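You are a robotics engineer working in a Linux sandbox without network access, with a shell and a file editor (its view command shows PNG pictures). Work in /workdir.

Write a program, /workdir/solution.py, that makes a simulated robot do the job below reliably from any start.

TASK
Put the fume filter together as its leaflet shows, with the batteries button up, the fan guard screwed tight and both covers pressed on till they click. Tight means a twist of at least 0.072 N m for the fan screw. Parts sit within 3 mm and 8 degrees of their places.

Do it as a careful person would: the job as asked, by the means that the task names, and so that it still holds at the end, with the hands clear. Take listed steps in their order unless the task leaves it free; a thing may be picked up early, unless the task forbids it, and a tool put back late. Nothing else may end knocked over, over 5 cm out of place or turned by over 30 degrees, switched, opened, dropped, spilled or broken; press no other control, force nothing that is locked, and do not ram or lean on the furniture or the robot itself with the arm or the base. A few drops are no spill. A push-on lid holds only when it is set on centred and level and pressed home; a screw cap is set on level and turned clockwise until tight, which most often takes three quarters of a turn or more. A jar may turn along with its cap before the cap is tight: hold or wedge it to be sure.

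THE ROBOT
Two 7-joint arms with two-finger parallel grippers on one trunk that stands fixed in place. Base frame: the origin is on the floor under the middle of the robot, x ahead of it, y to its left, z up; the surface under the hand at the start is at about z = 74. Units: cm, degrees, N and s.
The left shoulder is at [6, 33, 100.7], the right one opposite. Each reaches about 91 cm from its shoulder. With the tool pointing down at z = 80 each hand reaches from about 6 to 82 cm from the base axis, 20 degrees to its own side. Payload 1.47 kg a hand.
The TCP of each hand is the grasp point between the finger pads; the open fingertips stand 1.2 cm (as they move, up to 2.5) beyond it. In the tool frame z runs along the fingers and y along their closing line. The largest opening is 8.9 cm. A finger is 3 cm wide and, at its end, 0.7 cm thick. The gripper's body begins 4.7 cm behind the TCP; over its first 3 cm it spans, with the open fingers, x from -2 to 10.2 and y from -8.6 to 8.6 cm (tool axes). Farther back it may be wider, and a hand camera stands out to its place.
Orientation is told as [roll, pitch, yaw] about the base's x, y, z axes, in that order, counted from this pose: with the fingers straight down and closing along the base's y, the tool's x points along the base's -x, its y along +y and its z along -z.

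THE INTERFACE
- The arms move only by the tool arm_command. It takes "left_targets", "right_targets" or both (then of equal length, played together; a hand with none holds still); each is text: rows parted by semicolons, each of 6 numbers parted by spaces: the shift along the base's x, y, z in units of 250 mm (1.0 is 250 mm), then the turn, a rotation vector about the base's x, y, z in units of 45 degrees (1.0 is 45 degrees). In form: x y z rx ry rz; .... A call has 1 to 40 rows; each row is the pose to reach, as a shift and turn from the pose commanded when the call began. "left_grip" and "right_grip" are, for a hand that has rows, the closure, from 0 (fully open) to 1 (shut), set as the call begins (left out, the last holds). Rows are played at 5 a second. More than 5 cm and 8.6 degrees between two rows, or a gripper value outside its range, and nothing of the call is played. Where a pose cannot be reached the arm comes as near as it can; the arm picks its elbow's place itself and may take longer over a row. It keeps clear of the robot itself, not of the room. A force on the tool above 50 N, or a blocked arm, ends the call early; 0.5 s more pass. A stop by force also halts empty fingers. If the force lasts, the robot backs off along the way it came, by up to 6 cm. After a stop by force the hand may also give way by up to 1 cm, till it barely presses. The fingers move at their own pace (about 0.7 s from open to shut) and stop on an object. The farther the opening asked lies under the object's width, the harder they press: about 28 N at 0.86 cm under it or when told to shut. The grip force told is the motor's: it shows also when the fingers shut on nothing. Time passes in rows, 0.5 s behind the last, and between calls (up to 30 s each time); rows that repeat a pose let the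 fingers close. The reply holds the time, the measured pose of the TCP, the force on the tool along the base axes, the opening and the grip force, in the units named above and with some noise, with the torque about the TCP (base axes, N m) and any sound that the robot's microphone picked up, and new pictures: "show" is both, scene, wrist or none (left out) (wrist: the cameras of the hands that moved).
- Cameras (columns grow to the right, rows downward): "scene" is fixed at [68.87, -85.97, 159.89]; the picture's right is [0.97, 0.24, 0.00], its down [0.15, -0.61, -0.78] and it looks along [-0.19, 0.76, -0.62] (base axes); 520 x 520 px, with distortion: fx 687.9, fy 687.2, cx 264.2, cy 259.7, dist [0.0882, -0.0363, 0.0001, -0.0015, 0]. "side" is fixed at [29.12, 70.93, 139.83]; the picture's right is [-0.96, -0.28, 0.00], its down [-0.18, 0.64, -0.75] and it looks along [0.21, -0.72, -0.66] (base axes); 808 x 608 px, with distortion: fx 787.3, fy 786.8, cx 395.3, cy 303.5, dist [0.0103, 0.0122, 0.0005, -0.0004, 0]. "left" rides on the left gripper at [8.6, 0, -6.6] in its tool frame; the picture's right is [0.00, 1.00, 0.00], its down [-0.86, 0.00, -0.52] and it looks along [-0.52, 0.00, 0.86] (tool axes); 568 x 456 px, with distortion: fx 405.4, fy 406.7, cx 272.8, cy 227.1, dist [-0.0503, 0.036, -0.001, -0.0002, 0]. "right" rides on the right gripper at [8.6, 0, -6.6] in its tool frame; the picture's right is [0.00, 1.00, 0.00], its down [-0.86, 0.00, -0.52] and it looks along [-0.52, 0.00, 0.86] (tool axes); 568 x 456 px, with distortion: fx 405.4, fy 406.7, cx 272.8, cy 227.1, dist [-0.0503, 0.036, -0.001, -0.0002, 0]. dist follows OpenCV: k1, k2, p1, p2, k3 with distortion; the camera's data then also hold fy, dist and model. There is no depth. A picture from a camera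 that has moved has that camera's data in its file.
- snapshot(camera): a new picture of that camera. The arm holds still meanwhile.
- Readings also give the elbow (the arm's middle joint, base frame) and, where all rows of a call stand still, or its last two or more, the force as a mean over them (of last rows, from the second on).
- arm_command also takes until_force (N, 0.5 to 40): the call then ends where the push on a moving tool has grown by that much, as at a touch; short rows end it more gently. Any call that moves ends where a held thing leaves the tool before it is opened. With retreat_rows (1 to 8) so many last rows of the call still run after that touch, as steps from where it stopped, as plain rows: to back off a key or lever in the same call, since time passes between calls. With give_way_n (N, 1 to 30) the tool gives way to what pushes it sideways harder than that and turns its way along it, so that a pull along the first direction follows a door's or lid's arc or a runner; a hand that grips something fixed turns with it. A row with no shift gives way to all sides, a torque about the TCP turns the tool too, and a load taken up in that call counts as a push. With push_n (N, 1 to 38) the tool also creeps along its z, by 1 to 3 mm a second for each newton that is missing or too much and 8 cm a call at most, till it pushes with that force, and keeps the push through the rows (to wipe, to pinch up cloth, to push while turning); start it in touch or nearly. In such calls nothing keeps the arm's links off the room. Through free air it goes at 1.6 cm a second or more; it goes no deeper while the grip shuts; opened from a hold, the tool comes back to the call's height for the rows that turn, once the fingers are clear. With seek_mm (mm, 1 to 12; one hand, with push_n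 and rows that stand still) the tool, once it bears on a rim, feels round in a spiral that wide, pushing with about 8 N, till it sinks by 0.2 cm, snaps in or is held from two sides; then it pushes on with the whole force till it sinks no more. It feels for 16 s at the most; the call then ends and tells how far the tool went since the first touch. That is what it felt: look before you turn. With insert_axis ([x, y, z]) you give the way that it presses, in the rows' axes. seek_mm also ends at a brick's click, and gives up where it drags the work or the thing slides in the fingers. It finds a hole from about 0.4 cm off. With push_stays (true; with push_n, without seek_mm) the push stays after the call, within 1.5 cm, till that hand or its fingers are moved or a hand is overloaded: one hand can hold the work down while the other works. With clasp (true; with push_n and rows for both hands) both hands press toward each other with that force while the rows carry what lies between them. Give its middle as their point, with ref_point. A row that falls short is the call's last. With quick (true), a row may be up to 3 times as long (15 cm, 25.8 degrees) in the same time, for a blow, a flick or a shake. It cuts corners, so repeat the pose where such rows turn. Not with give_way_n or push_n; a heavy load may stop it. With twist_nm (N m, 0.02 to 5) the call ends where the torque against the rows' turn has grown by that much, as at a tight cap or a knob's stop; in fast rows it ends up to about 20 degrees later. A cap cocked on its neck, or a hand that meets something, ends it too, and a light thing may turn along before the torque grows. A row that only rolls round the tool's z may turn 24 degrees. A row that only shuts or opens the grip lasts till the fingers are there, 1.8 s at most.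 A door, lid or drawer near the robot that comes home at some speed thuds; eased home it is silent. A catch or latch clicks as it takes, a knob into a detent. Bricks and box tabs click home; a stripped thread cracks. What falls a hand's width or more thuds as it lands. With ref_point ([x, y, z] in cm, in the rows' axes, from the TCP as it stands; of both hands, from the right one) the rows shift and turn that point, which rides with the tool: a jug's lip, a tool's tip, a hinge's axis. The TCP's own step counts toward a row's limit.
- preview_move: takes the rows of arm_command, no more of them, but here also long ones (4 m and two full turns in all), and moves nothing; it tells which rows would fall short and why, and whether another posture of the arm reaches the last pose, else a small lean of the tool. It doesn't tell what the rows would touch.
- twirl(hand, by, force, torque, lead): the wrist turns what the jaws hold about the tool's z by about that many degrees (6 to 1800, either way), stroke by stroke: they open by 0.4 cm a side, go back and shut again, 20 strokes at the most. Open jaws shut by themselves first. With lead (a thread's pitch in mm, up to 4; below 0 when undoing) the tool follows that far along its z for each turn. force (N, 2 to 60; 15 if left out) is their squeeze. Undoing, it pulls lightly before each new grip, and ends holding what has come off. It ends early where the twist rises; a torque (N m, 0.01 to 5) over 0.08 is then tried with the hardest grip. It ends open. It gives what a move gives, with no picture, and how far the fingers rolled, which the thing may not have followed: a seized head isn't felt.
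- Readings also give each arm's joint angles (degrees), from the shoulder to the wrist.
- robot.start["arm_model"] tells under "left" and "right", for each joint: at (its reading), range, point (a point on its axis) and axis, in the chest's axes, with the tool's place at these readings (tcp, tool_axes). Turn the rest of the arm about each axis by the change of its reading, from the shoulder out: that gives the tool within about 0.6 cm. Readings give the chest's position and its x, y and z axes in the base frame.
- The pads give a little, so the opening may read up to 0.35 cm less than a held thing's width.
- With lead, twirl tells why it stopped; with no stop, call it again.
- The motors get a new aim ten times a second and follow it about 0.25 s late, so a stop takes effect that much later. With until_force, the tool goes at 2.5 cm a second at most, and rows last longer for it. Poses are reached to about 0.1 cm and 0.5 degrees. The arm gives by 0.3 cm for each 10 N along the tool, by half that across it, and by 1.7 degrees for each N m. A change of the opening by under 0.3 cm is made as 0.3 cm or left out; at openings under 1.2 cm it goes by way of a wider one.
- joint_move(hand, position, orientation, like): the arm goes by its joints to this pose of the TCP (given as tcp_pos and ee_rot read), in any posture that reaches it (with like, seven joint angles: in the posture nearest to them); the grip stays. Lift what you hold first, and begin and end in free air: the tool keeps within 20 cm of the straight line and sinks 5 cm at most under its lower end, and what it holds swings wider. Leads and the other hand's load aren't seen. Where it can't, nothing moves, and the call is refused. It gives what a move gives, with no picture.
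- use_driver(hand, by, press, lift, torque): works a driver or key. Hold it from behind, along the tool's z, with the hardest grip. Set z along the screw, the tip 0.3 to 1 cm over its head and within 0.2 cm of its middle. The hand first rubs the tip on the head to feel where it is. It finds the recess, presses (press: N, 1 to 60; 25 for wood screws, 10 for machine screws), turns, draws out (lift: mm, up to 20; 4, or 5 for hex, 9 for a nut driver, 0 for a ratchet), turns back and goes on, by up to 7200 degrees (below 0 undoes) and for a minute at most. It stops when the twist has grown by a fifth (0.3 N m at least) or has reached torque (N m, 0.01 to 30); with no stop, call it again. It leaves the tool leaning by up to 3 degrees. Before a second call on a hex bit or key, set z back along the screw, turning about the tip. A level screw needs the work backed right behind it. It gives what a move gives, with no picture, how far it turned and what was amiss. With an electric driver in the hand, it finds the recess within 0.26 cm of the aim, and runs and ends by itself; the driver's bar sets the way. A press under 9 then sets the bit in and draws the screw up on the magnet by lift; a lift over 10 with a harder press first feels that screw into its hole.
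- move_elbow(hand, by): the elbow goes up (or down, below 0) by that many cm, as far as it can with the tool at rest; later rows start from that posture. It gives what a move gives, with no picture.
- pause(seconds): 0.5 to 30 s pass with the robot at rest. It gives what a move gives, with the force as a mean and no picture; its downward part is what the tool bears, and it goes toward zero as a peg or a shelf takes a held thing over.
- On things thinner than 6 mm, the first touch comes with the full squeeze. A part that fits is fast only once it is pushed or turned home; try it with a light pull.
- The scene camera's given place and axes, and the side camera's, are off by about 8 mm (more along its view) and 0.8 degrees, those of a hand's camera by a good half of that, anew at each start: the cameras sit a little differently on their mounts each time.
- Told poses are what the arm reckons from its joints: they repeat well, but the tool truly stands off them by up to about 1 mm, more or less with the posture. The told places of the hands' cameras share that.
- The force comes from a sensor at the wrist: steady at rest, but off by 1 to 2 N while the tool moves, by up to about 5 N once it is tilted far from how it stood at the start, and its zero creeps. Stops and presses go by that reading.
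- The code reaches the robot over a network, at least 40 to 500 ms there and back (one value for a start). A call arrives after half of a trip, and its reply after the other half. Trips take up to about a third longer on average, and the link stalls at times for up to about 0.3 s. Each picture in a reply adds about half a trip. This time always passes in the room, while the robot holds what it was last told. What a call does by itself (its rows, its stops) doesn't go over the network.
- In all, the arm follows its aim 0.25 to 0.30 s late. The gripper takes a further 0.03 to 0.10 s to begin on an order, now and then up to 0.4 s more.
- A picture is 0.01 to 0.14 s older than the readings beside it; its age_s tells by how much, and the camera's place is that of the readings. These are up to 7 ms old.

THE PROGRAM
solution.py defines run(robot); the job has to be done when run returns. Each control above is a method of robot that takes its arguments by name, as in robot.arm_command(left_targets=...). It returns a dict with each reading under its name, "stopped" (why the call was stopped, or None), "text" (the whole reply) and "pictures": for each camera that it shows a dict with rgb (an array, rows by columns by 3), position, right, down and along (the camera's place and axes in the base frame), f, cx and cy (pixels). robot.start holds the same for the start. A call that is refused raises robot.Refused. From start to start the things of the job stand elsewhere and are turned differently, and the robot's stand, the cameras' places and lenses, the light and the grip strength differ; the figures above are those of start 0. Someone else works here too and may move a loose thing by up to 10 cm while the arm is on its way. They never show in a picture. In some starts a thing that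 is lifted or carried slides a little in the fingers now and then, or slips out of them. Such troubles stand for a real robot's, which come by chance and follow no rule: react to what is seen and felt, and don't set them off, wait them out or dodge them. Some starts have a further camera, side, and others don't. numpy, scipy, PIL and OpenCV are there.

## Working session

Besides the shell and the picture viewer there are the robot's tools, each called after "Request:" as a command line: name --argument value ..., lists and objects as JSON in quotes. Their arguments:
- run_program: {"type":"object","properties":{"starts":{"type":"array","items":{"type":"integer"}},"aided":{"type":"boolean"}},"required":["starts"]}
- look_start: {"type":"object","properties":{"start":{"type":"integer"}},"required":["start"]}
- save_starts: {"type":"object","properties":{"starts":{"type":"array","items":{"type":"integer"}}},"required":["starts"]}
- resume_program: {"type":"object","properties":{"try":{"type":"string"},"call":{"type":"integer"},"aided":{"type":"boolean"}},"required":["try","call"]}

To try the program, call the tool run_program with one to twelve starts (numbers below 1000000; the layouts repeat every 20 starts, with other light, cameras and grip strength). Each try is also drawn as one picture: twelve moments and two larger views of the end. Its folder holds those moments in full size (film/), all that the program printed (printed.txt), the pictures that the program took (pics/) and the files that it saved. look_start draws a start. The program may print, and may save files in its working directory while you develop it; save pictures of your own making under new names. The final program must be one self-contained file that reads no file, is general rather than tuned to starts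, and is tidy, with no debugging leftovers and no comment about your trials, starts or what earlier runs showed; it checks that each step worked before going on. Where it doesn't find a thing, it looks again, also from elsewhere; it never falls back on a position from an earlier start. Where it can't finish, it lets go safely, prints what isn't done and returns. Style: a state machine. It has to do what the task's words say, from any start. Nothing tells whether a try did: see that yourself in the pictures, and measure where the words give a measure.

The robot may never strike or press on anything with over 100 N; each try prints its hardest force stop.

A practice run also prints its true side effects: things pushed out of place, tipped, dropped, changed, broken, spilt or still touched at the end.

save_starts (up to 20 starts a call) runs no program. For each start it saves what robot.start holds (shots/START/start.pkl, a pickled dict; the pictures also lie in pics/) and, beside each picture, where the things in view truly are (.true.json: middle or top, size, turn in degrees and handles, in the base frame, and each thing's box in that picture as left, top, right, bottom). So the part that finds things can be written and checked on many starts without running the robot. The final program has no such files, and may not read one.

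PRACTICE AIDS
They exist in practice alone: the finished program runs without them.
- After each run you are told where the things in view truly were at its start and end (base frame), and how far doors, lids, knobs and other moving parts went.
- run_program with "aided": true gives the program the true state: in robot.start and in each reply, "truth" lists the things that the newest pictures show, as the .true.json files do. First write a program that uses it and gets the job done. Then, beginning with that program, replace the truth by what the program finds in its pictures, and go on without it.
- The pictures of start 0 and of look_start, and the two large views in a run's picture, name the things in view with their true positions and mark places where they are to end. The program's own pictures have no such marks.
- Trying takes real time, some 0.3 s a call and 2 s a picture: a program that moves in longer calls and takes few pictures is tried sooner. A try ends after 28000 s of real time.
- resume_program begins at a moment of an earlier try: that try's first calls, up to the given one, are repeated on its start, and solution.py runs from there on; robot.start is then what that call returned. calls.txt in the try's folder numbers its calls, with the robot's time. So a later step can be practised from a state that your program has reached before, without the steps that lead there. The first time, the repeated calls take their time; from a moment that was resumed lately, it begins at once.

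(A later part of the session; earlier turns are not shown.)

```bash
cd /workdir; cat tmp/fin.py; python3 tmp/fin.py 062_start81 062_start83 062_start85 062_start86 062_start90 062_start91 062_start148 062_start149
```

```text
"""fin.py RUN... : for each run, two late wrist pictures and the end view"""
import sys,glob,os,cv2,numpy as np
rows=[]
for run in sys.argv[1:]:
    fs=sorted(glob.glob(f'/workdir/runs/{run}/pics/*.png'),key=lambda f:int(os.path.basename(f).split('_')[0]))
    T=[cv2.resize(cv2.imread(fs[k]),(340,273),interpolation=cv2.INTER_AREA) for k in (-6,-2)]
    film=cv2.imread(f'/workdir/runs/{run}/film.png'); T.append(cv2.resize(film[600:,:640],(437,273),interpolation=cv2.INTER_AREA))
    cv2.putText(T[0],run,(3,14),0,.5,(0,0,255),1,16); rows.append(np.hstack(T))
cv2.imwrite('/workdir/tmp/m.png',np.vstack(rows))
```

View /workdir/tmp/m.png

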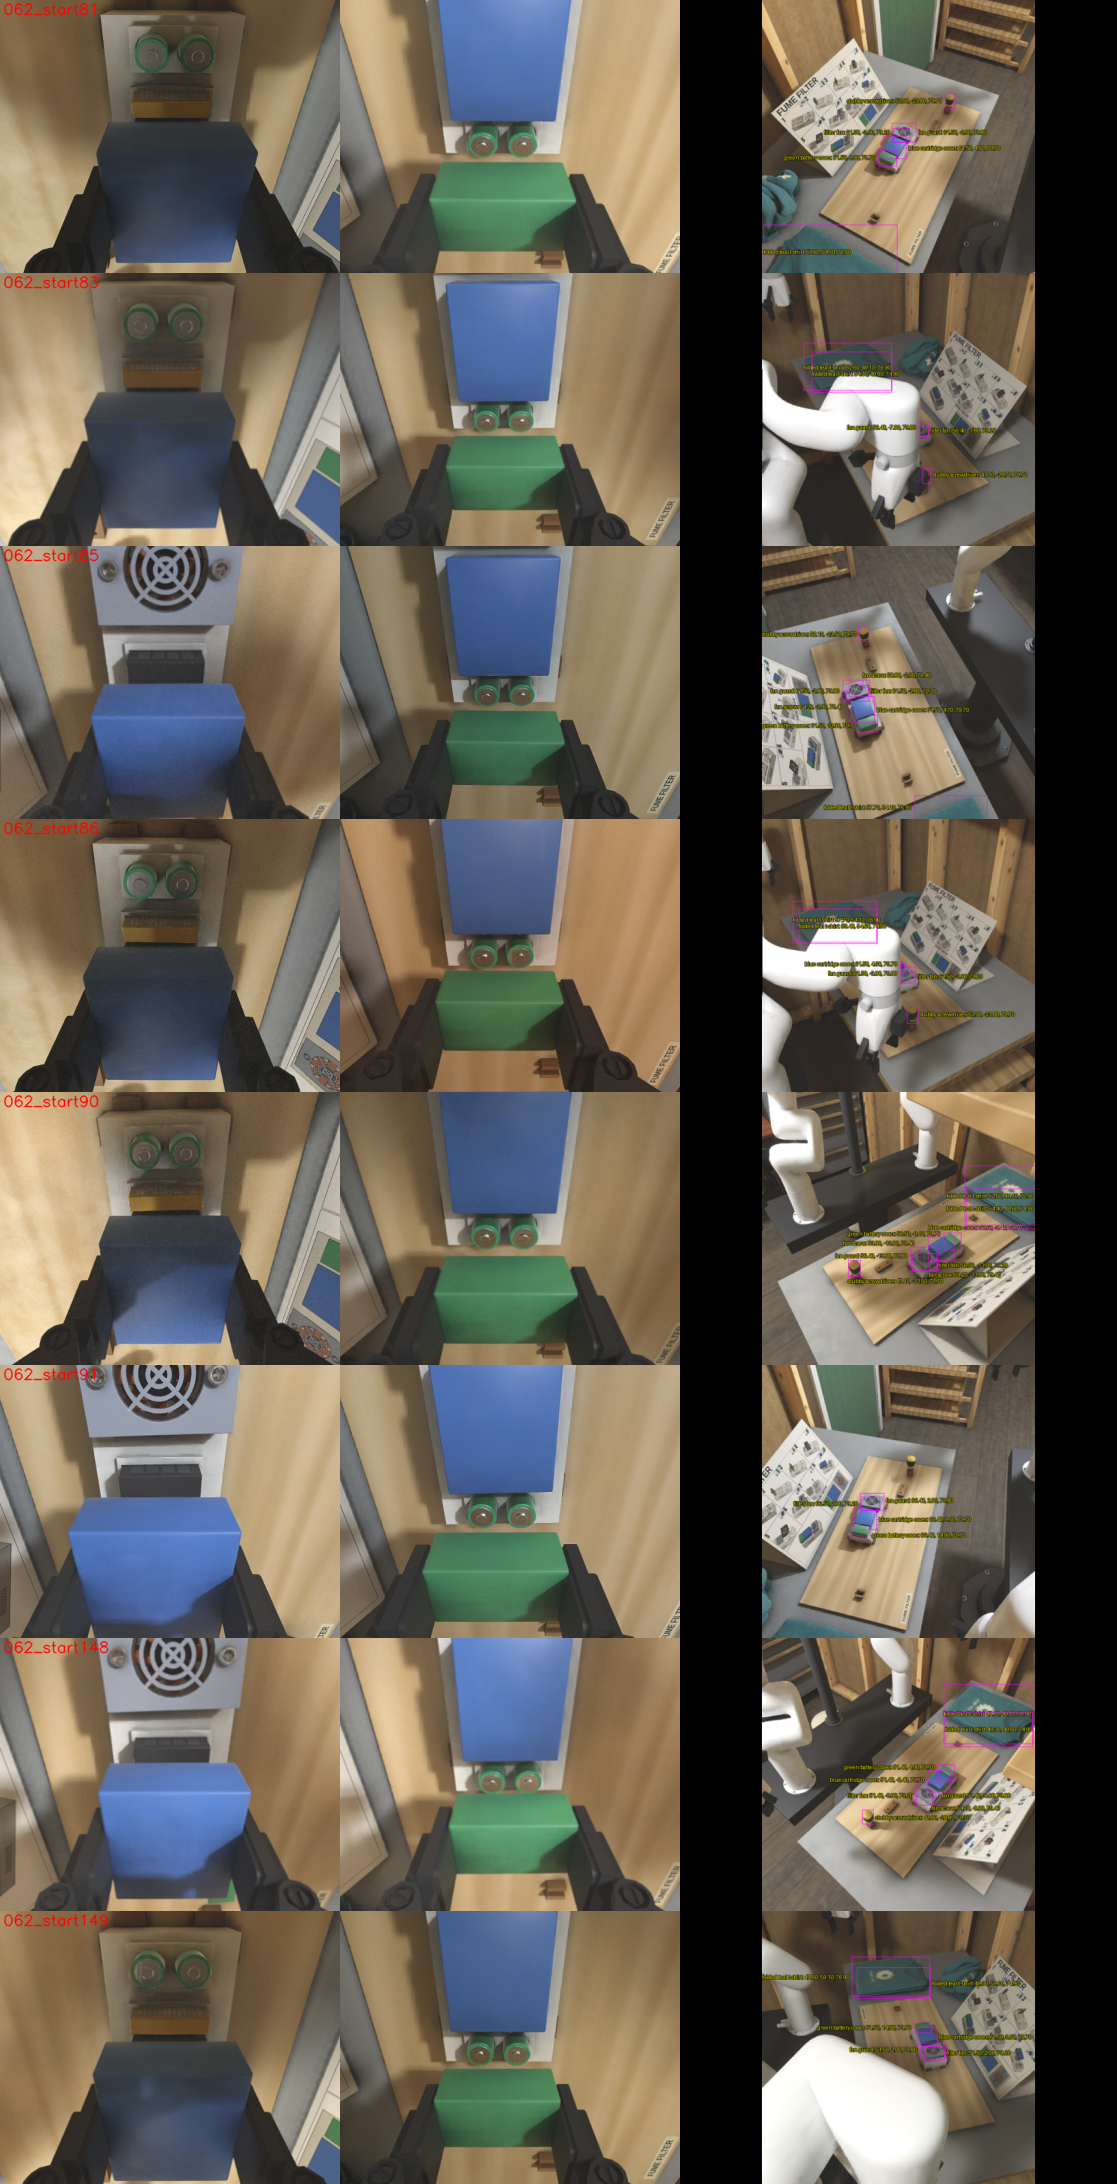

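View /workdir/runs/062_start91/film.png

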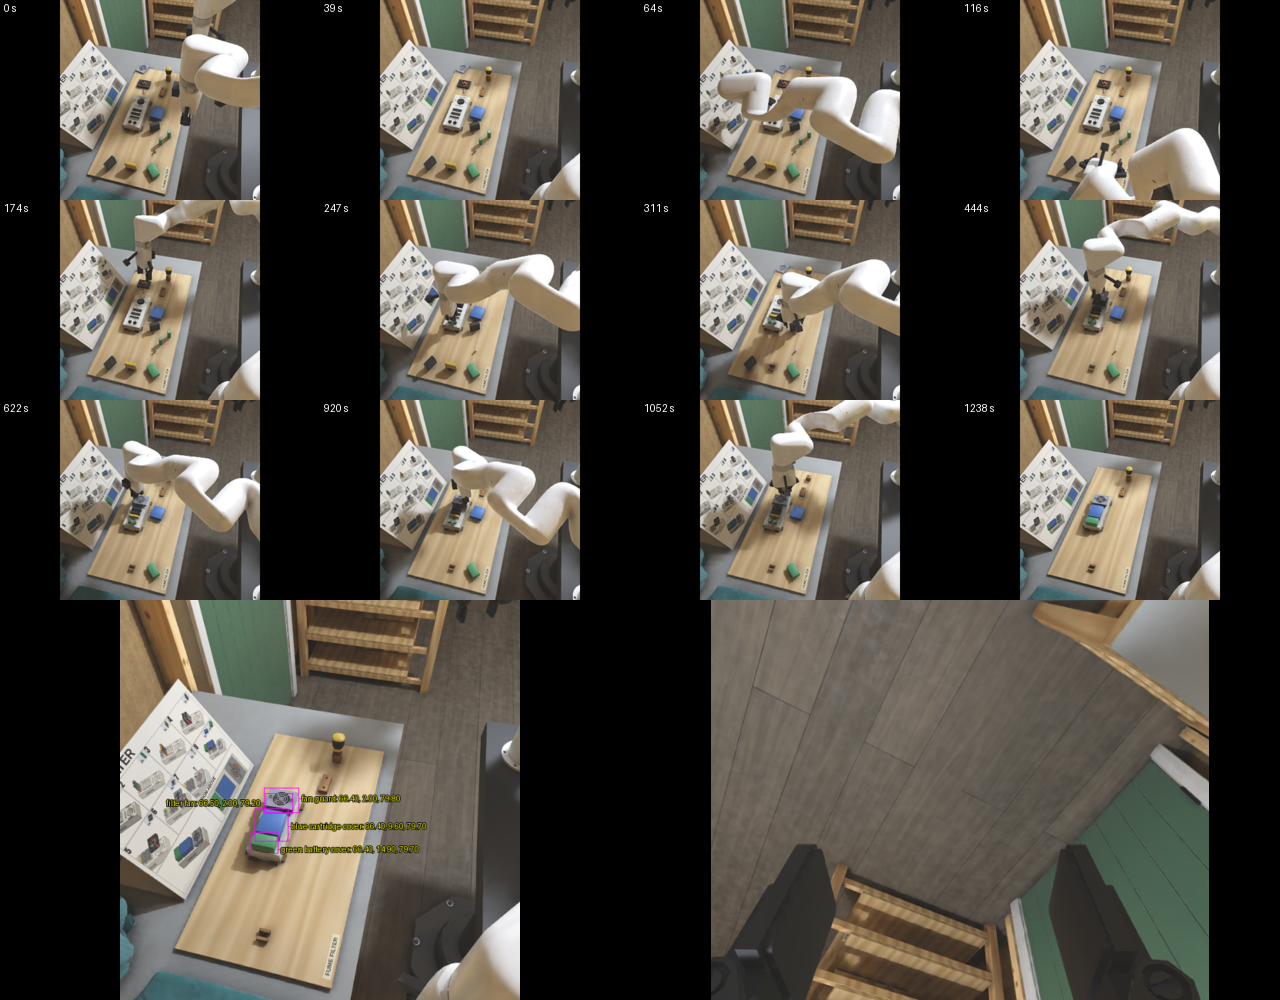

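```bash
cd /workdir/runs; ls 062_start81; for r in 062_*; do echo == $r; grep -n "use_driver" $r/calls.txt | cut -c1-330; done; grep -c -i click 062_*/calls.txt
```

```text
calls.txt
film
film.png
pics
printed.txt
solution.py
== 062_start148
611:611 1208.9 s use_driver
625:625 1269.2 s use_driver
== 062_start149
449:449 925.8 s use_driver
463:463 978.0 s use_driver
== 062_start81
461:461 934.7 s use_driver
475:475 1012.2 s use_driver
489:489 1061.8 s use_driver
== 062_start83
467:467 882.7 s use_driver
481:481 933.4 s use_driver
== 062_start85
633:633 1191.5 s use_driver
647:647 1264.5 s use_driver
661:661 1296.4 s use_driver
== 062_start86
472:472 1090.9 s use_driver
486:486 1162.2 s use_driver
== 062_start90
589:589 1144.8 s use_driver
603:603 1201.0 s use_driver
== 062_start91
470:470 984.1 s use_driver
484:484 1052.2 s use_driver
062_start148/calls.txt:0
062_start149/calls.txt:0
062_start81/calls.txt:0
062_start83/calls.txt:0
062_start85/calls.txt:0
062_start86/calls.txt:0
062_start90/calls.txt:0
062_start91/calls.txt:0
```

Request:
run_program --starts '[92,93,94,95,96,97,98,99]'

```text
start 92: the program ran to its end; ended at 1171 s after 574 calls; force stops 0; side effects: none; picture: runs/063_start92/film.png
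truly, at the start (base frame, cm): green battery middle [45.9, 11.2, 77.5], turned 175.0 degrees; green battery middle [31.0, 8.1, 77.5], turned 109.0 degrees; yellow dust filter middle [45.5, 24.0, 77.5], turned -90.0 degrees; carbon cartridge middle [38.3, -8.8, 77.5], turned -176.0 degrees; carbon cartridge middle [41.7, 15.4, 77.5], turned 21.0 degrees; filter fan middle [59.7, -17.3, 75.6], turned -105.0 degrees; fan guard middle [60.5, -32.2, 75.3], turned 172.0 degrees; fan screw middle [63.1, -11.4, 74.8], turned -12.0 degrees; fan screw middle [31.5, -8.4, 75.2], turned -179.0 degrees; green battery cover middle [56.0, 19.6, 76.1], turned 30.0 degrees; blue cartridge cover middle [30.1, -2.0, 76.1], turned -124.0 degrees; stubby screwdriver middle [42.0, -28.7, 79.7], turned 95.0 degrees; fume filter housing middle [51.5, -2.5, 76.9], turned -90.0 degrees; fume filter parts board middle [46.0, -2.5, 75.9], turned -90.0 degrees; fume filter leaflet middle [75.0, -2.5, 87.3], turned -90.0 degrees; folded teal t-shirt middle [47.7, 49.1, 76.9], turned -89.0 degrees
truly, at the end (base frame, cm): green battery middle [50.2, 5.0, 77.9], turned -126.0 degrees; green battery middle [52.6, 5.0, 77.9], turned 109.0 degrees; yellow dust filter middle [51.4, 2.0, 77.9], turned -90.0 degrees; carbon cartridge middle [51.4, -2.1, 77.9], turned -90.0 degrees; carbon cartridge middle [51.4, 0.0, 77.9], turned 90.0 degrees; filter fan middle [51.4, -7.9, 79.2], turned -90.0 degrees; fan guard middle [51.4, -7.9, 79.8], turned 90.0 degrees; fan screw middle [54.1, -7.9, 79.4], turned -173.0 degrees; fan screw middle [48.7, -7.9, 79.4], turned 33.0 degrees; green battery cover middle [51.4, 5.0, 79.7], turned 91.0 degrees; blue cartridge cover middle [51.4, -0.3, 79.7], turned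 -89.0 degrees; folded teal t-shirt middle [47.7, 49.1, 76.9], turned -89.0 degrees; stubby screwdriver middle [41.9, -28.5, 79.7], turned 95.0 degrees; folded teal t-shirt middle [49.4, 49.6, 74.9], turned -91.0 degrees
The fume filter is put together.

start 93: the program ran to its end; ended at 1331 s after 672 calls; force stops 0; side effects: none; picture: runs/063_start93/film.png
truly, at the start (base frame, cm): green battery middle [51.7, -6.4, 77.5], turned -9.0 degrees; green battery middle [48.2, 15.4, 77.5], turned 160.0 degrees; yellow dust filter middle [50.5, 34.0, 77.5], turned -90.0 degrees; carbon cartridge middle [70.7, 33.7, 76.6], turned -87.0 degrees; carbon cartridge middle [35.0, 26.4, 77.5], turned -19.0 degrees; filter fan middle [41.5, -2.4, 75.6], turned 124.0 degrees; fan guard middle [63.0, -21.3, 75.3], turned 77.0 degrees; fan screw middle [65.7, -12.2, 75.2], turned -37.0 degrees; fan screw middle [66.5, 7.9, 75.2], turned -160.0 degrees; green battery cover middle [43.8, 23.1, 76.1], turned 69.0 degrees; blue cartridge cover middle [35.6, 13.2, 76.1], turned 24.0 degrees; stubby screwdriver middle [47.0, -18.6, 79.7], turned 95.0 degrees; fume filter parts board middle [51.0, 7.5, 75.9], turned -90.0 degrees; fume filter housing middle [56.5, 7.5, 76.9], turned -90.0 degrees
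truly, at the end (base frame, cm): green battery middle [55.2, 14.8, 77.9], turned 56.0 degrees; green battery middle [57.6, 14.8, 77.9], turned 174.0 degrees; yellow dust filter middle [56.4, 11.9, 77.9], turned -90.0 degrees; carbon cartridge middle [56.5, 9.9, 77.9], turned -90.0 degrees; carbon cartridge middle [56.5, 7.7, 77.9], turned -90.0 degrees; filter fan middle [56.5, 1.9, 79.2], turned 91.0 degrees; fan guard middle [56.4, 1.9, 79.8], turned 92.0 degrees; fan screw middle [59.2, 1.9, 79.4], turned 163.0 degrees; fan screw middle [53.8, 1.9, 79.4], turned 94.0 degrees; green battery cover middle [56.4, 14.8, 79.7], turned 90.0 degrees; blue cartridge cover middle [56.5, 9.5, 79.7], turned 90.0 degrees; folded teal t-shirt middle [52.6, 59.1, 76.9], turned -89.0 degrees; folded teal t-shirt middle [54.3, 59.6, 74.9], turned -91.0 degrees; stubby screwdriver middle [47.0, -18.8, 79.7], turned 104.0 degrees
take, green cover: the fingers missed the part
fit, green cover: the part does not go in
The fume filter is put together.

start 94: the program ran to its end; ended at 1766 s after 732 calls; force stops 0; side effects: none; picture: runs/063_start94/film.png
truly, at the start (base frame, cm): green battery middle [74.7, 3.9, 76.4], turned -135.0 degrees; green battery middle [70.2, -3.4, 77.5], turned 25.0 degrees; yellow dust filter middle [55.5, 34.0, 77.5], turned -90.0 degrees; carbon cartridge middle [48.9, 19.0, 77.5], turned -180.0 degrees; carbon cartridge middle [54.2, 1.4, 77.5], turned 28.0 degrees; filter fan middle [42.7, -2.8, 75.6], turned -51.0 degrees; fan guard middle [68.2, -21.4, 75.3], turned 23.0 degrees; fan screw middle [48.9, -12.3, 75.2], turned -117.0 degrees; fan screw middle [60.8, -3.9, 75.2], turned 7.0 degrees; green battery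 cover middle [73.5, 32.9, 75.9], turned -75.0 degrees; blue cartridge cover middle [40.1, 29.0, 76.1], turned 103.0 degrees; stubby screwdriver middle [52.0, -18.7, 79.7], turned 95.0 degrees; fume filter parts board middle [56.0, 7.5, 75.9], turned -90.0 degrees; fume filter housing middle [61.5, 7.5, 76.9], turned -90.0 degrees; folded teal t-shirt middle [57.7, 59.1, 76.9], turned -89.0 degrees; folded teal t-shirt middle [59.4, 59.6, 74.9], turned -91.0 degrees
truly, at the end (base frame, cm): green battery middle [60.2, 14.9, 77.9], turned 38.0 degrees; green battery middle [62.7, 14.9, 77.9], turned 17.0 degrees; yellow dust filter middle [61.5, 11.8, 77.9], turned -90.0 degrees; carbon cartridge middle [61.5, 9.9, 77.9], turned 90.0 degrees; carbon cartridge middle [61.5, 7.7, 77.9], turned 90.0 degrees; filter fan middle [61.4, 1.9, 79.2], turned -90.0 degrees; fan guard middle [61.4, 1.9, 79.8], turned -90.0 degrees; fan screw middle [64.1, 1.9, 79.4], turned -17.0 degrees; fan screw middle [58.7, 1.9, 79.4], turned 49.0 degrees; green battery cover middle [61.4, 14.8, 79.7], turned 90.0 degrees; blue cartridge cover middle [61.4, 9.5, 79.7], turned 90.0 degrees; folded teal t-shirt middle [57.7, 59.1, 76.9], turned -89.0 degrees
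take, battery: the fingers missed the part
take, screw: the part is not where it was
The fume filter is put together.

start 95: the program ran to its end; ended at 1258 s after 576 calls; force stops 0; side effects: none; picture: runs/063_start95/film.png
truly, at the start (base frame, cm): green battery middle [51.6, -0.7, 77.5], turned 114.0 degrees; green battery middle [60.3, 14.2, 77.5], turned -177.0 degrees; yellow dust filter middle [55.5, 29.0, 77.5], turned -90.0 degrees; carbon cartridge middle [47.3, -6.6, 77.5], turned 118.0 degrees; carbon cartridge middle [42.4, 12.0, 77.5], turned -101.0 degrees; filter fan middle [52.2, 11.5, 75.6], turned 179.0 degrees; fan guard middle [59.6, -27.9, 75.3], turned -118.0 degrees; fan screw middle [69.0, 4.9, 75.2], turned 1.0 degrees; fan screw middle [73.8, 7.6, 74.7], turned 0.0 degrees; green battery cover middle [42.4, 19.1, 76.1], turned -133.0 degrees; blue cartridge cover middle [44.0, 4.7, 76.1], turned -157.0 degrees; stubby screwdriver middle [52.0, -23.6, 79.7], turned 95.0 degrees; fume filter parts board middle [56.0, 2.5, 75.9], turned -90.0 degrees; fume filter housing middle [61.5, 2.5, 76.9], turned -90.0 degrees
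truly, at the end (base frame, cm): green battery middle [62.6, 9.8, 77.9], turned 111.0 degrees; green battery middle [60.1, 9.8, 77.9], turned -81.0 degrees; yellow dust filter middle [61.3, 6.8, 77.9], turned 90.0 degrees; carbon cartridge middle [61.3, 2.7, 77.9], turned 90.0 degrees; carbon cartridge middle [61.3, 4.9, 77.9], turned -90.0 degrees; filter fan middle [61.3, -3.1, 79.2], turned 90.0 degrees; fan guard middle [61.3, -3.1, 79.8], turned 90.0 degrees; fan screw middle [64.0, -3.1, 79.4], turned 89.0 degrees; fan screw middle [58.6, -3.1, 79.4], turned -146.0 degrees; green battery cover middle [61.3, 9.8, 79.7], turned -90.0 degrees; blue cartridge cover middle [61.3, 4.5, 79.7], turned -90.0 degrees; folded teal t-shirt middle [57.6, 54.1, 76.9], turned -89.0 degrees; folded teal t-shirt middle [59.3, 54.6, 74.9], turned -91.0 degrees; stubby screwdriver middle [51.8, -23.9, 79.7], turned 97.0 degrees
take, screw: the fingers missed the part
The fume filter is put together.

start 96: the program ran to its end; ended at 1414 s after 672 calls; force stops 0; side effects: none; picture: runs/063_start96/film.png
truly, at the start (base frame, cm): green battery middle [60.0, 2.4, 76.3], turned 19.0 degrees; green battery middle [54.9, 14.8, 77.5], turned 153.0 degrees; yellow dust filter middle [40.5, 24.0, 77.5], turned -90.0 degrees; carbon cartridge middle [54.2, -7.5, 77.5], turned 129.0 degrees; carbon cartridge middle [30.1, 13.2, 77.5], turned -1.0 degrees; filter fan middle [52.0, -18.2, 75.6], turned -26.0 degrees; fan guard middle [57.7, -31.8, 75.2], turned 28.0 degrees; fan screw middle [39.5, 15.5, 75.2], turned -178.0 degrees; fan screw middle [30.8, -4.2, 75.2], turned -89.0 degrees; green battery cover middle [59.3, 26.2, 75.6], turned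 7.0 degrees; blue cartridge cover middle [31.1, -10.9, 76.1], turned 54.0 degrees; stubby screwdriver middle [37.0, -28.7, 79.7], turned 95.0 degrees; fume filter housing middle [46.5, -2.5, 76.9], turned -90.0 degrees; fume filter parts board middle [41.0, -2.5, 75.9], turned -90.0 degrees; fume filter leaflet middle [70.6, -3.7, 87.3], turned -88.0 degrees; folded teal t-shirt middle [42.6, 49.1, 76.9], turned -89.0 degrees
truly, at the end (base frame, cm): green battery middle [45.1, 4.9, 77.9], turned 43.0 degrees; green battery middle [47.5, 4.9, 77.9], turned 147.0 degrees; yellow dust filter middle [46.3, 1.9, 77.9], turned -90.0 degrees; carbon cartridge middle [46.3, -2.2, 77.9], turned -90.0 degrees; carbon cartridge middle [46.3, -0.1, 77.9], turned -90.0 degrees; filter fan middle [46.3, -8.0, 79.2], turned -90.0 degrees; fan guard middle [46.3, -8.0, 79.8], turned -90.0 degrees; fan screw middle [49.0, -8.0, 79.4], turned 9.0 degrees; fan screw middle [43.6, -8.0, 79.4], turned 97.0 degrees; green battery cover middle [46.3, 4.9, 79.7], turned -90.0 degrees; blue cartridge cover middle [46.3, -0.4, 79.7], turned 90.0 degrees; folded teal t-shirt middle [42.6, 49.1, 76.9], turned -89.0 degrees; stubby screwdriver middle [36.9, -28.9, 79.7], turned 95.0 degrees; folded teal t-shirt middle [44.3, 49.6, 74.9], turned -91.0 degrees
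The fume filter is put together.

start 97: the program ran to its end; ended at 1412 s after 609 calls; force stops 0; side effects: none; picture: runs/063_start97/film.png
truly, at the start (base frame, cm): green battery middle [31.0, 25.1, 77.5], turned -122.0 degrees; green battery middle [49.3, 15.0, 77.5], turned -31.0 degrees; yellow dust filter middle [45.5, 29.0, 77.5], turned -90.0 degrees; carbon cartridge middle [32.6, -7.2, 77.5], turned 16.0 degrees; carbon cartridge middle [30.4, -0.9, 77.5], turned 47.0 degrees; filter fan middle [41.4, -3.8, 75.6], turned -113.0 degrees; fan guard middle [55.3, -31.6, 75.1], turned 96.0 degrees; fan screw middle [60.2, -3.8, 75.2], turned 5.0 degrees; fan screw middle [37.3, 5.8, 75.2], turned -70.0 degrees; green battery cover middle [60.8, 25.6, 76.1], turned -169.0 degrees; blue cartridge cover middle [36.6, 14.9, 76.1], turned 46.0 degrees; stubby screwdriver middle [42.0, -23.7, 79.7], turned 95.0 degrees; folded teal t-shirt middle [47.6, 54.1, 76.9], turned -89.0 degrees; folded teal t-shirt middle [49.3, 54.6, 74.9], turned -91.0 degrees; fume filter housing middle [51.5, 2.5, 76.9], turned -90.0 degrees; fume filter parts board middle [46.0, 2.5, 75.9], turned -90.0 degrees
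truly, at the end (base frame, cm): green battery middle [52.6, 10.0, 77.9], turned -125.0 degrees; green battery middle [50.2, 10.0, 77.9], turned -107.0 degrees; yellow dust filter middle [51.4, 7.0, 77.9], turned -90.0 degrees; carbon cartridge middle [51.4, 2.9, 77.9], turned 90.0 degrees; carbon cartridge middle [51.4, 5.1, 77.9], turned -90.0 degrees; filter fan middle [51.4, -2.9, 79.2], turned -89.0 degrees; fan guard middle [51.5, -2.8, 79.8], turned 91.0 degrees; fan screw middle [48.7, -2.9, 79.4], turned 10.0 degrees; fan screw middle [54.1, -2.9, 79.4], turned -22.0 degrees; green battery cover middle [51.4, 10.0, 79.7], turned 90.0 degrees; blue cartridge cover middle [51.4, 4.7, 79.7], turned 90.0 degrees; folded teal t-shirt middle [47.6, 54.1, 76.9], turned -89.0 degrees; folded teal t-shirt middle [49.3, 54.6, 74.9], turned -91.0 degrees; stubby screwdriver middle [41.9, -23.5, 79.7], turned 93.0 degrees
take, fan: the fingers missed the part
The fume filter is put together.

start 98: the program ran to its end; ended at 1592 s after 681 calls; force stops 0; side effects: none; picture: runs/063_start98/film.png
truly, at the start (base frame, cm): green battery middle [66.9, 29.1, 77.5], turned 73.0 degrees; green battery middle [54.9, 10.8, 77.5], turned -140.0 degrees; yellow dust filter middle [55.5, 29.0, 77.5], turned -90.0 degrees; carbon cartridge middle [76.0, 28.0, 74.8], turned 160.0 degrees; carbon cartridge middle [44.2, -3.0, 77.5], turned -11.0 degrees; filter fan middle [50.0, -7.7, 75.6], turned 13.0 degrees; fan guard middle [70.2, -27.7, 75.3], turned 117.0 degrees; fan screw middle [45.2, 8.7, 75.2], turned 111.0 degrees; fan screw middle [45.0, -17.7, 75.2], turned 101.0 degrees; green battery cover middle [51.3, 6.1, 76.1], turned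 -83.0 degrees; blue cartridge cover middle [48.0, 19.2, 76.1], turned -95.0 degrees; stubby screwdriver middle [52.0, -23.6, 79.7], turned 95.0 degrees; fume filter parts board middle [56.0, 2.5, 75.9], turned -90.0 degrees; fume filter housing middle [61.5, 2.5, 76.9], turned -90.0 degrees
truly, at the end (base frame, cm): green battery middle [62.6, 9.9, 77.9], turned 89.0 degrees; green battery middle [60.2, 9.9, 77.9], turned -136.0 degrees; yellow dust filter middle [61.3, 6.9, 77.9], turned -90.0 degrees; carbon cartridge middle [61.3, 2.8, 77.9], turned -90.0 degrees; carbon cartridge middle [61.3, 5.0, 77.9], turned -90.0 degrees; filter fan middle [61.3, -3.0, 79.2], turned 91.0 degrees; fan guard middle [61.3, -3.0, 79.8], turned 91.0 degrees; fan screw middle [64.1, -3.0, 79.4], turned -25.0 degrees; fan screw middle [58.7, -3.0, 79.4], turned 4.0 degrees; green battery cover middle [61.4, 9.9, 79.7], turned -90.0 degrees; blue cartridge cover middle [61.4, 4.6, 79.7], turned -90.0 degrees; folded teal t-shirt middle [57.6, 54.1, 76.9], turned -89.0 degrees; folded teal t-shirt middle [59.3, 54.6, 74.9], turned -91.0 degrees; stubby screwdriver middle [51.8, -23.8, 79.7], turned 90.0 degrees
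fit, screw: the arm finds no way
The fume filter is put together.

start 99: the program ran to its end; ended at 1521 s after 717 calls; force stops 0; side effects: none; picture: runs/063_start99/film.png
truly, at the start (base frame, cm): green battery middle [46.1, 3.5, 77.5], turned 91.0 degrees; green battery middle [69.8, 11.1, 77.5], turned -19.0 degrees; yellow dust filter middle [55.5, 29.0, 77.5], turned -90.0 degrees; carbon cartridge middle [41.3, 12.5, 77.5], turned -94.0 degrees; carbon cartridge middle [69.9, 21.6, 77.5], turned -174.0 degrees; filter fan middle [42.5, -4.9, 75.6], turned 74.0 degrees; fan guard middle [66.3, -31.3, 75.2], turned 162.0 degrees; fan screw middle [39.9, 4.8, 75.2], turned 166.0 degrees; fan screw middle [70.6, 2.3, 75.2], turned -117.0 degrees; green battery cover middle [74.3, 28.6, 75.7], turned 39.0 degrees; blue cartridge cover middle [52.1, 3.1, 76.1], turned -179.0 degrees; stubby screwdriver middle [52.0, -23.6, 79.7], turned 95.0 degrees; fume filter parts board middle [56.0, 2.5, 75.9], turned -90.0 degrees; fume filter housing middle [61.5, 2.5, 76.9], turned -90.0 degrees
truly, at the end (base frame, cm): green battery middle [62.5, 10.1, 77.9], turned 102.0 degrees; green battery middle [60.1, 10.1, 77.9], turned -41.0 degrees; yellow dust filter middle [61.3, 7.0, 77.9], turned -90.0 degrees; carbon cartridge middle [61.3, 5.1, 77.9], turned -90.0 degrees; carbon cartridge middle [61.3, 2.9, 77.9], turned -90.0 degrees; filter fan middle [61.3, -2.8, 79.2], turned 90.0 degrees; fan guard middle [61.3, -2.8, 79.8], turned -89.0 degrees; fan screw middle [64.0, -2.9, 79.4], turned 167.0 degrees; fan screw middle [58.6, -2.9, 79.4], turned -174.0 degrees; green battery cover middle [61.3, 10.0, 79.7], turned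 -90.0 degrees; blue cartridge cover middle [61.3, 4.7, 79.7], turned -90.0 degrees; folded teal t-shirt middle [57.6, 54.1, 76.9], turned -89.0 degrees; folded teal t-shirt middle [59.3, 54.6, 74.9], turned -91.0 degrees; stubby screwdriver middle [51.9, -23.6, 79.7], turned 94.0 degrees
fit, screw: the part has left the fingers
set_down, green cover: the part has left the fingers
The fume filter is put together.
```

```bash
cd /workdir; python3 tmp/fin.py 063_start92 063_start93 063_start94 063_start95 063_start96 063_start97 063_start98 063_start99
```

```text
(no output)
```

View /workdir/tmp/m.png

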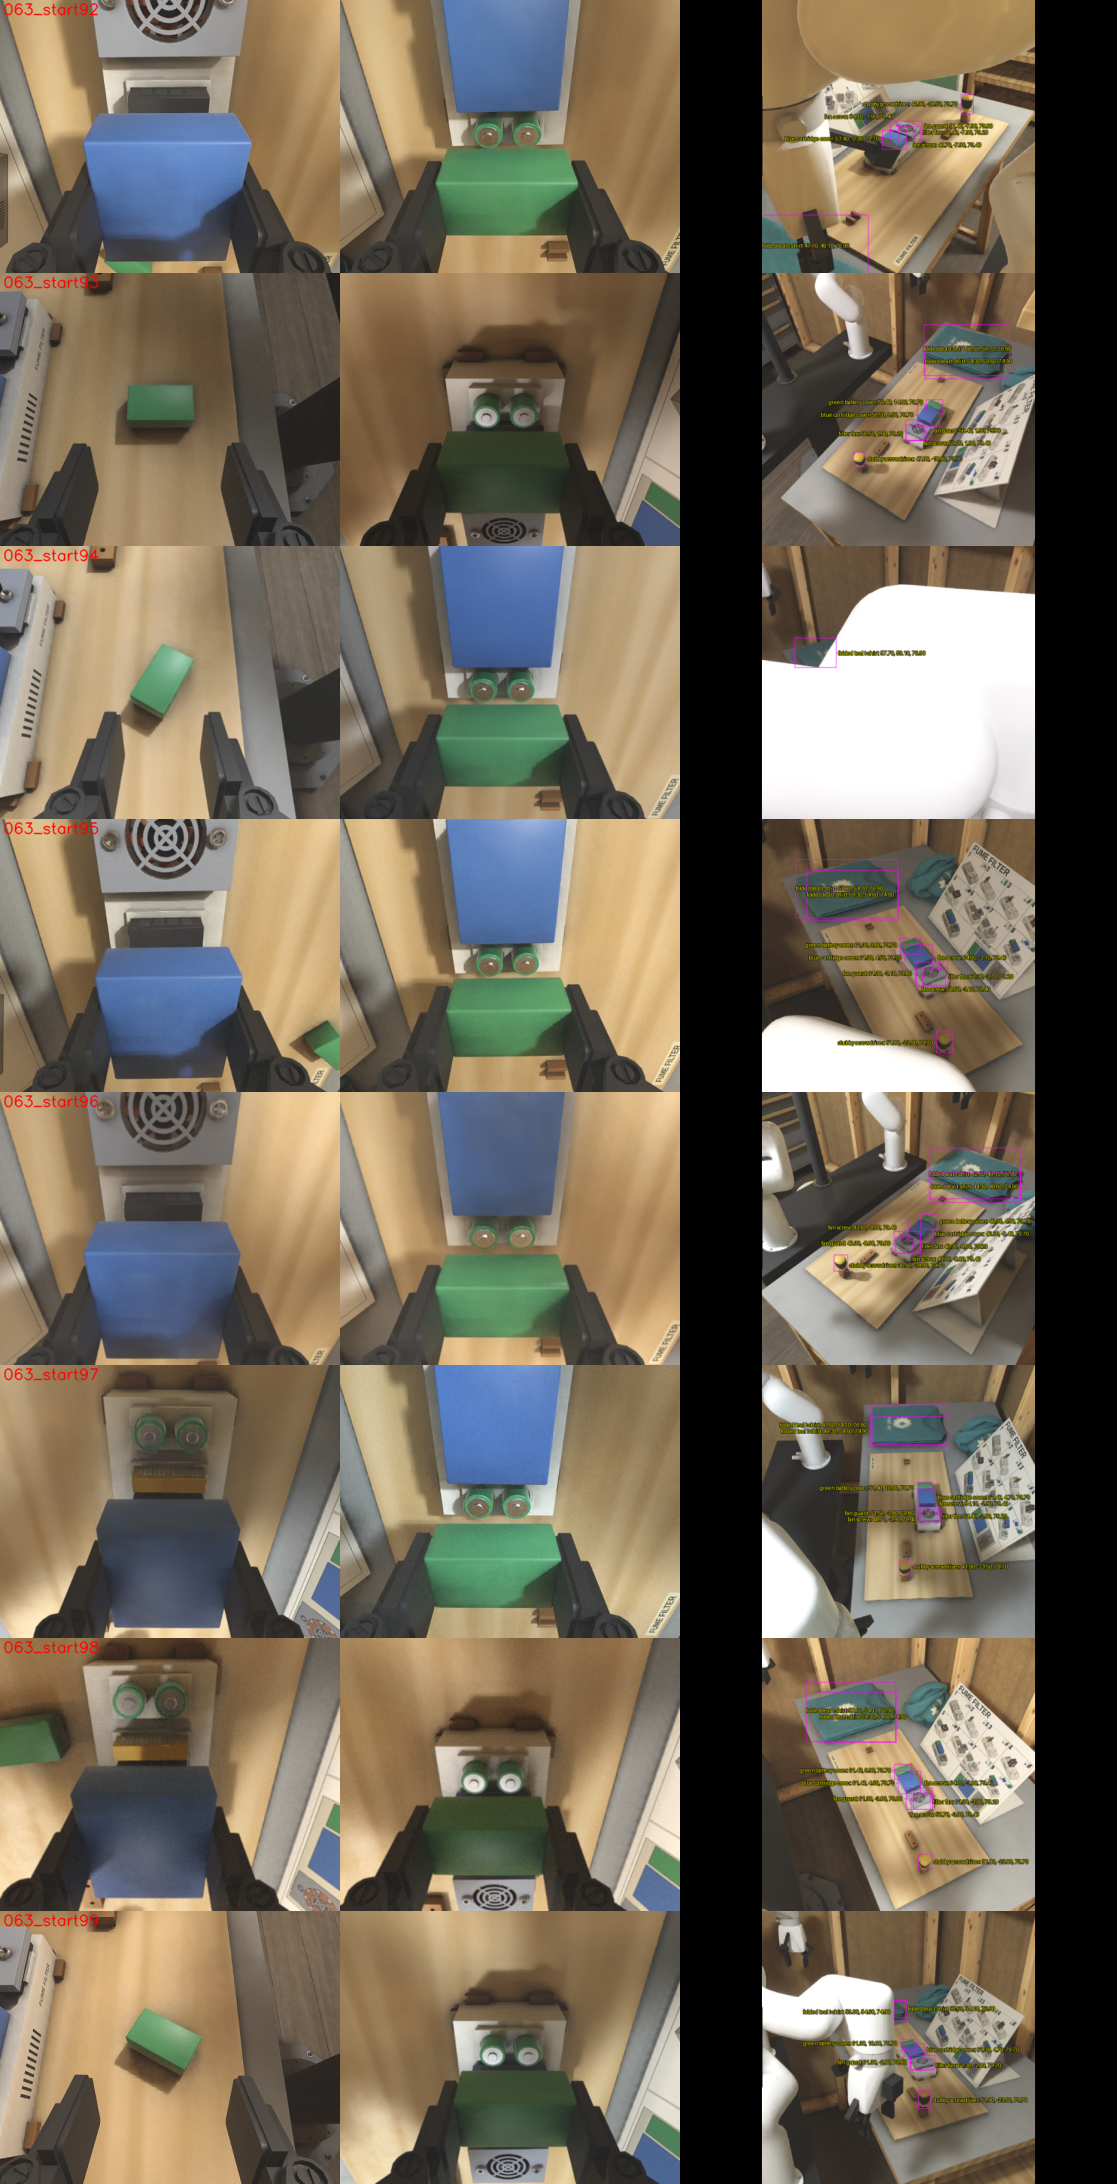

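```bash
cd /workdir/runs; cat ../tmp/mont.py; grep -n use_driver 063_start94/calls.txt; ls 063_start94/pics/*.png | tail -40 | xargs -n1 basename | tr '\n' ' '; echo; tail -130 063_start93/calls.txt | awk '{printf "%s %s %s | ", $1,$2,$4}'; echo; ls 063_start93/pics/*.png | tail -40 | xargs -n1 basename | tr '\n' ' '
```

```text
import sys, cv2, numpy as np
def mont(files, cols, scale=1.0, out='tmp/m.png', labels=None):
    ims=[cv2.imread(f) if isinstance(f,str) else f for f in files]
    ims=[cv2.resize(i,None,fx=scale,fy=scale,interpolation=cv2.INTER_AREA if scale<1 else cv2.INTER_CUBIC) for i in ims]
    h=max(i.shape[0] for i in ims); w=max(i.shape[1] for i in ims)
    rows=(len(ims)+cols-1)//cols
    M=np.zeros((rows*h,cols*w,3),np.uint8)
    for k,i in enumerate(ims):
        r,c=divmod(k,cols)
        M[r*h:r*h+i.shape[0],c*w:c*w+i.shape[1]]=i
        if labels: cv2.putText(M,str(labels[k]),(c*w+4,r*h+16),0,0.55,(0,0,255),2)
    cv2.imwrite(out,M)
if __name__=='__main__':
    mont(sys.argv[4:],int(sys.argv[2]),float(sys.argv[3]),sys.argv[1],[f.split('/')[-1][:-4] for f in sys.argv[4:]])
604:604 1455.1 s use_driver
618:618 1498.6 s use_driver
632:632 1567.9 s use_driver
581_left.png 585_left.png 587_left.png 591_left.png 593_left.png 601_left.png 604_left.png 613_left.png 619_right.png 621_right.png 626_right.png 628_right.png 643_right.png 649_left.png 651_left.png 656_left.png 658_left.png 671_left.png 673_left.png 685_left.png 687_left.png 700_left.png 702_left.png 712_left.png 718_right.png 720_right.png 725_right.png 727_right.png 742_left.png 744_left.png 749_left.png 751_left.png 760_left.png 762_left.png 765_left.png 768_left.png 771_left.png 773_left.png 778_left.png 780_left.png 
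543 1102.2 snapshot | 544 1105.2 arm_command | 545 1105.3 snapshot | 546 1106.2 arm_command | 547 1107.1 arm_command | 548 1108.1 arm_command | 549 1109.3 arm_command | 550 1110.3 arm_command | 551 1112.5 joint_move | 552 1112.5 snapshot | 553 1115.1 joint_move | 554 1115.2 snapshot | 555 1116.6 joint_move | 556 1118.2 joint_move | 557 1118.2 snapshot | 558 1120.8 joint_move | 559 1123.0 joint_move | 560 1123.1 snapshot | 561 1129.9 joint_move | 562 1130.0 snapshot | 563 1132.6 joint_move | 564 1132.6 snapshot | 565 1133.9 joint_move | 566 1135.4 joint_move | 567 1135.5 snapshot | 568 1137.8 joint_move | 569 1140.1 joint_move | 570 1140.1 snapshot | 571 1142.7 arm_command | 572 1144.8 joint_move | 573 1144.8 snapshot | 574 1147.9 arm_command | 575 1147.9 snapshot | 576 1148.8 arm_command | 577 1150.2 arm_command | 578 1151.1 arm_command | 579 1153.3 arm_command | 580 1153.4 snapshot | 581 1155.0 arm_command | 582 1155.0 snapshot | 583 1157.4 arm_command | 584 1158.2 arm_command | 585 1158.9 arm_command | 586 1161.7 arm_command | 587 1163.6 arm_command | 588 1164.7 arm_command | 589 1171.7 arm_command | 590 1172.7 arm_command | 591 1173.7 arm_command | 592 1174.9 arm_command | 593 1176.3 arm_command | 594 1176.3 snapshot | 595 1177.9 arm_command | 596 1178.0 snapshot | 597 1180.3 arm_command | 598 1181.0 arm_command | 599 1181.8 arm_command | 600 1184.2 arm_command | 601 1186.1 arm_command | 602 1187.2 arm_command | 603 1204.4 arm_command | 604 1205.5 arm_command | 605 1206.6 arm_command | 606 1207.8 arm_command | 607 1209.2 arm_command | 608 1209.2 snapshot | 609 1210.8 arm_command | 610 1210.9 snapshot | 611 1213.3 arm_command | 612 1214.0 arm_command | 613 1214.8 arm_command | 614 1217.4 arm_command | 615 1219.3 arm_command | 616 1220.4 arm_command | 617 1237.5 arm_command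 | 618 1238.5 arm_command | 619 1239.5 arm_command | 620 1240.7 arm_command | 621 1241.5 arm_command | 622 1244.9 arm_command | 623 1245.0 snapshot | 624 1246.6 arm_command | 625 1246.6 snapshot | 626 1249.0 arm_command | 627 1253.1 arm_command | 628 1254.3 arm_command | 629 1255.3 arm_command | 630 1256.5 arm_command | 631 1262.6 joint_move | 632 1262.7 snapshot | 633 1263.7 joint_move | 634 1266.3 joint_move | 635 1266.3 snapshot | 636 1267.3 joint_move | 637 1268.9 joint_move | 638 1270.6 joint_move | 639 1270.7 snapshot | 640 1273.3 joint_move | 641 1275.9 joint_move | 642 1276.0 snapshot | 643 1277.8 joint_move | 644 1282.5 joint_move | 645 1283.5 arm_command | 646 1285.7 joint_move | 647 1288.3 joint_move | 648 1288.4 snapshot | 649 1292.2 arm_command | 650 1292.3 snapshot | 651 1293.3 arm_command | 652 1294.3 arm_command | 653 1295.3 arm_command | 654 1297.7 arm_command | 655 1297.8 snapshot | 656 1299.4 arm_command | 657 1299.5 snapshot | 658 1301.8 arm_command | 659 1302.5 arm_command | 660 1303.3 arm_command | 661 1305.9 arm_command | 662 1307.8 arm_command | 663 1308.8 arm_command | 664 1315.3 arm_command | 665 1317.5 arm_command | 666 1319.7 arm_command | 667 1321.9 arm_command | 668 1324.1 arm_command | 669 1325.1 arm_command | 670 1326.2 arm_command | 671 1328.7 joint_move | 672 1331.0 joint_move | 
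503_right.png 516_right.png 518_right.png 530_right.png 532_right.png 548_right.png 550_right.png 566_right.png 570_left.png 572_left.png 578_left.png 580_left.png 592_left.png 594_left.png 601_left.png 603_left.png 606_left.png 609_left.png 611_left.png 613_left.png 616_left.png 619_left.png 623_left.png 625_left.png 630_left.png 632_left.png 644_left.png 646_left.png 659_left.png 661_left.png 674_left.png 676_left.png 683_left.png 686_left.png 691_left.png 694_left.png 700_right.png 702_right.png 707_right.png 709_right.png 
```

```bash
cd /workdir/runs/063_start93/pics; python3 ../../../tmp/mont.py /workdir/tmp/m1.png 4 0.6 578_left.png 592_left.png 601_left.png 611_left.png 623_left.png 625_left.png 630_left.png 632_left.png 644_left.png 646_left.png 659_left.png 661_left.png 674_left.png 683_left.png 700_right.png 709_right.png; cd ../../063_start94/pics; python3 ../../../tmp/mont.py /workdir/tmp/m2.png 4 0.6 673_left.png 685_left.png 687_left.png 700_left.png 702_left.png 712_left.png 718_right.png 720_right.png 725_right.png 727_right.png 742_left.png 760_left.png 762_left.png 765_left.png 768_left.png 771_left.png
```

```text
(no output)
```

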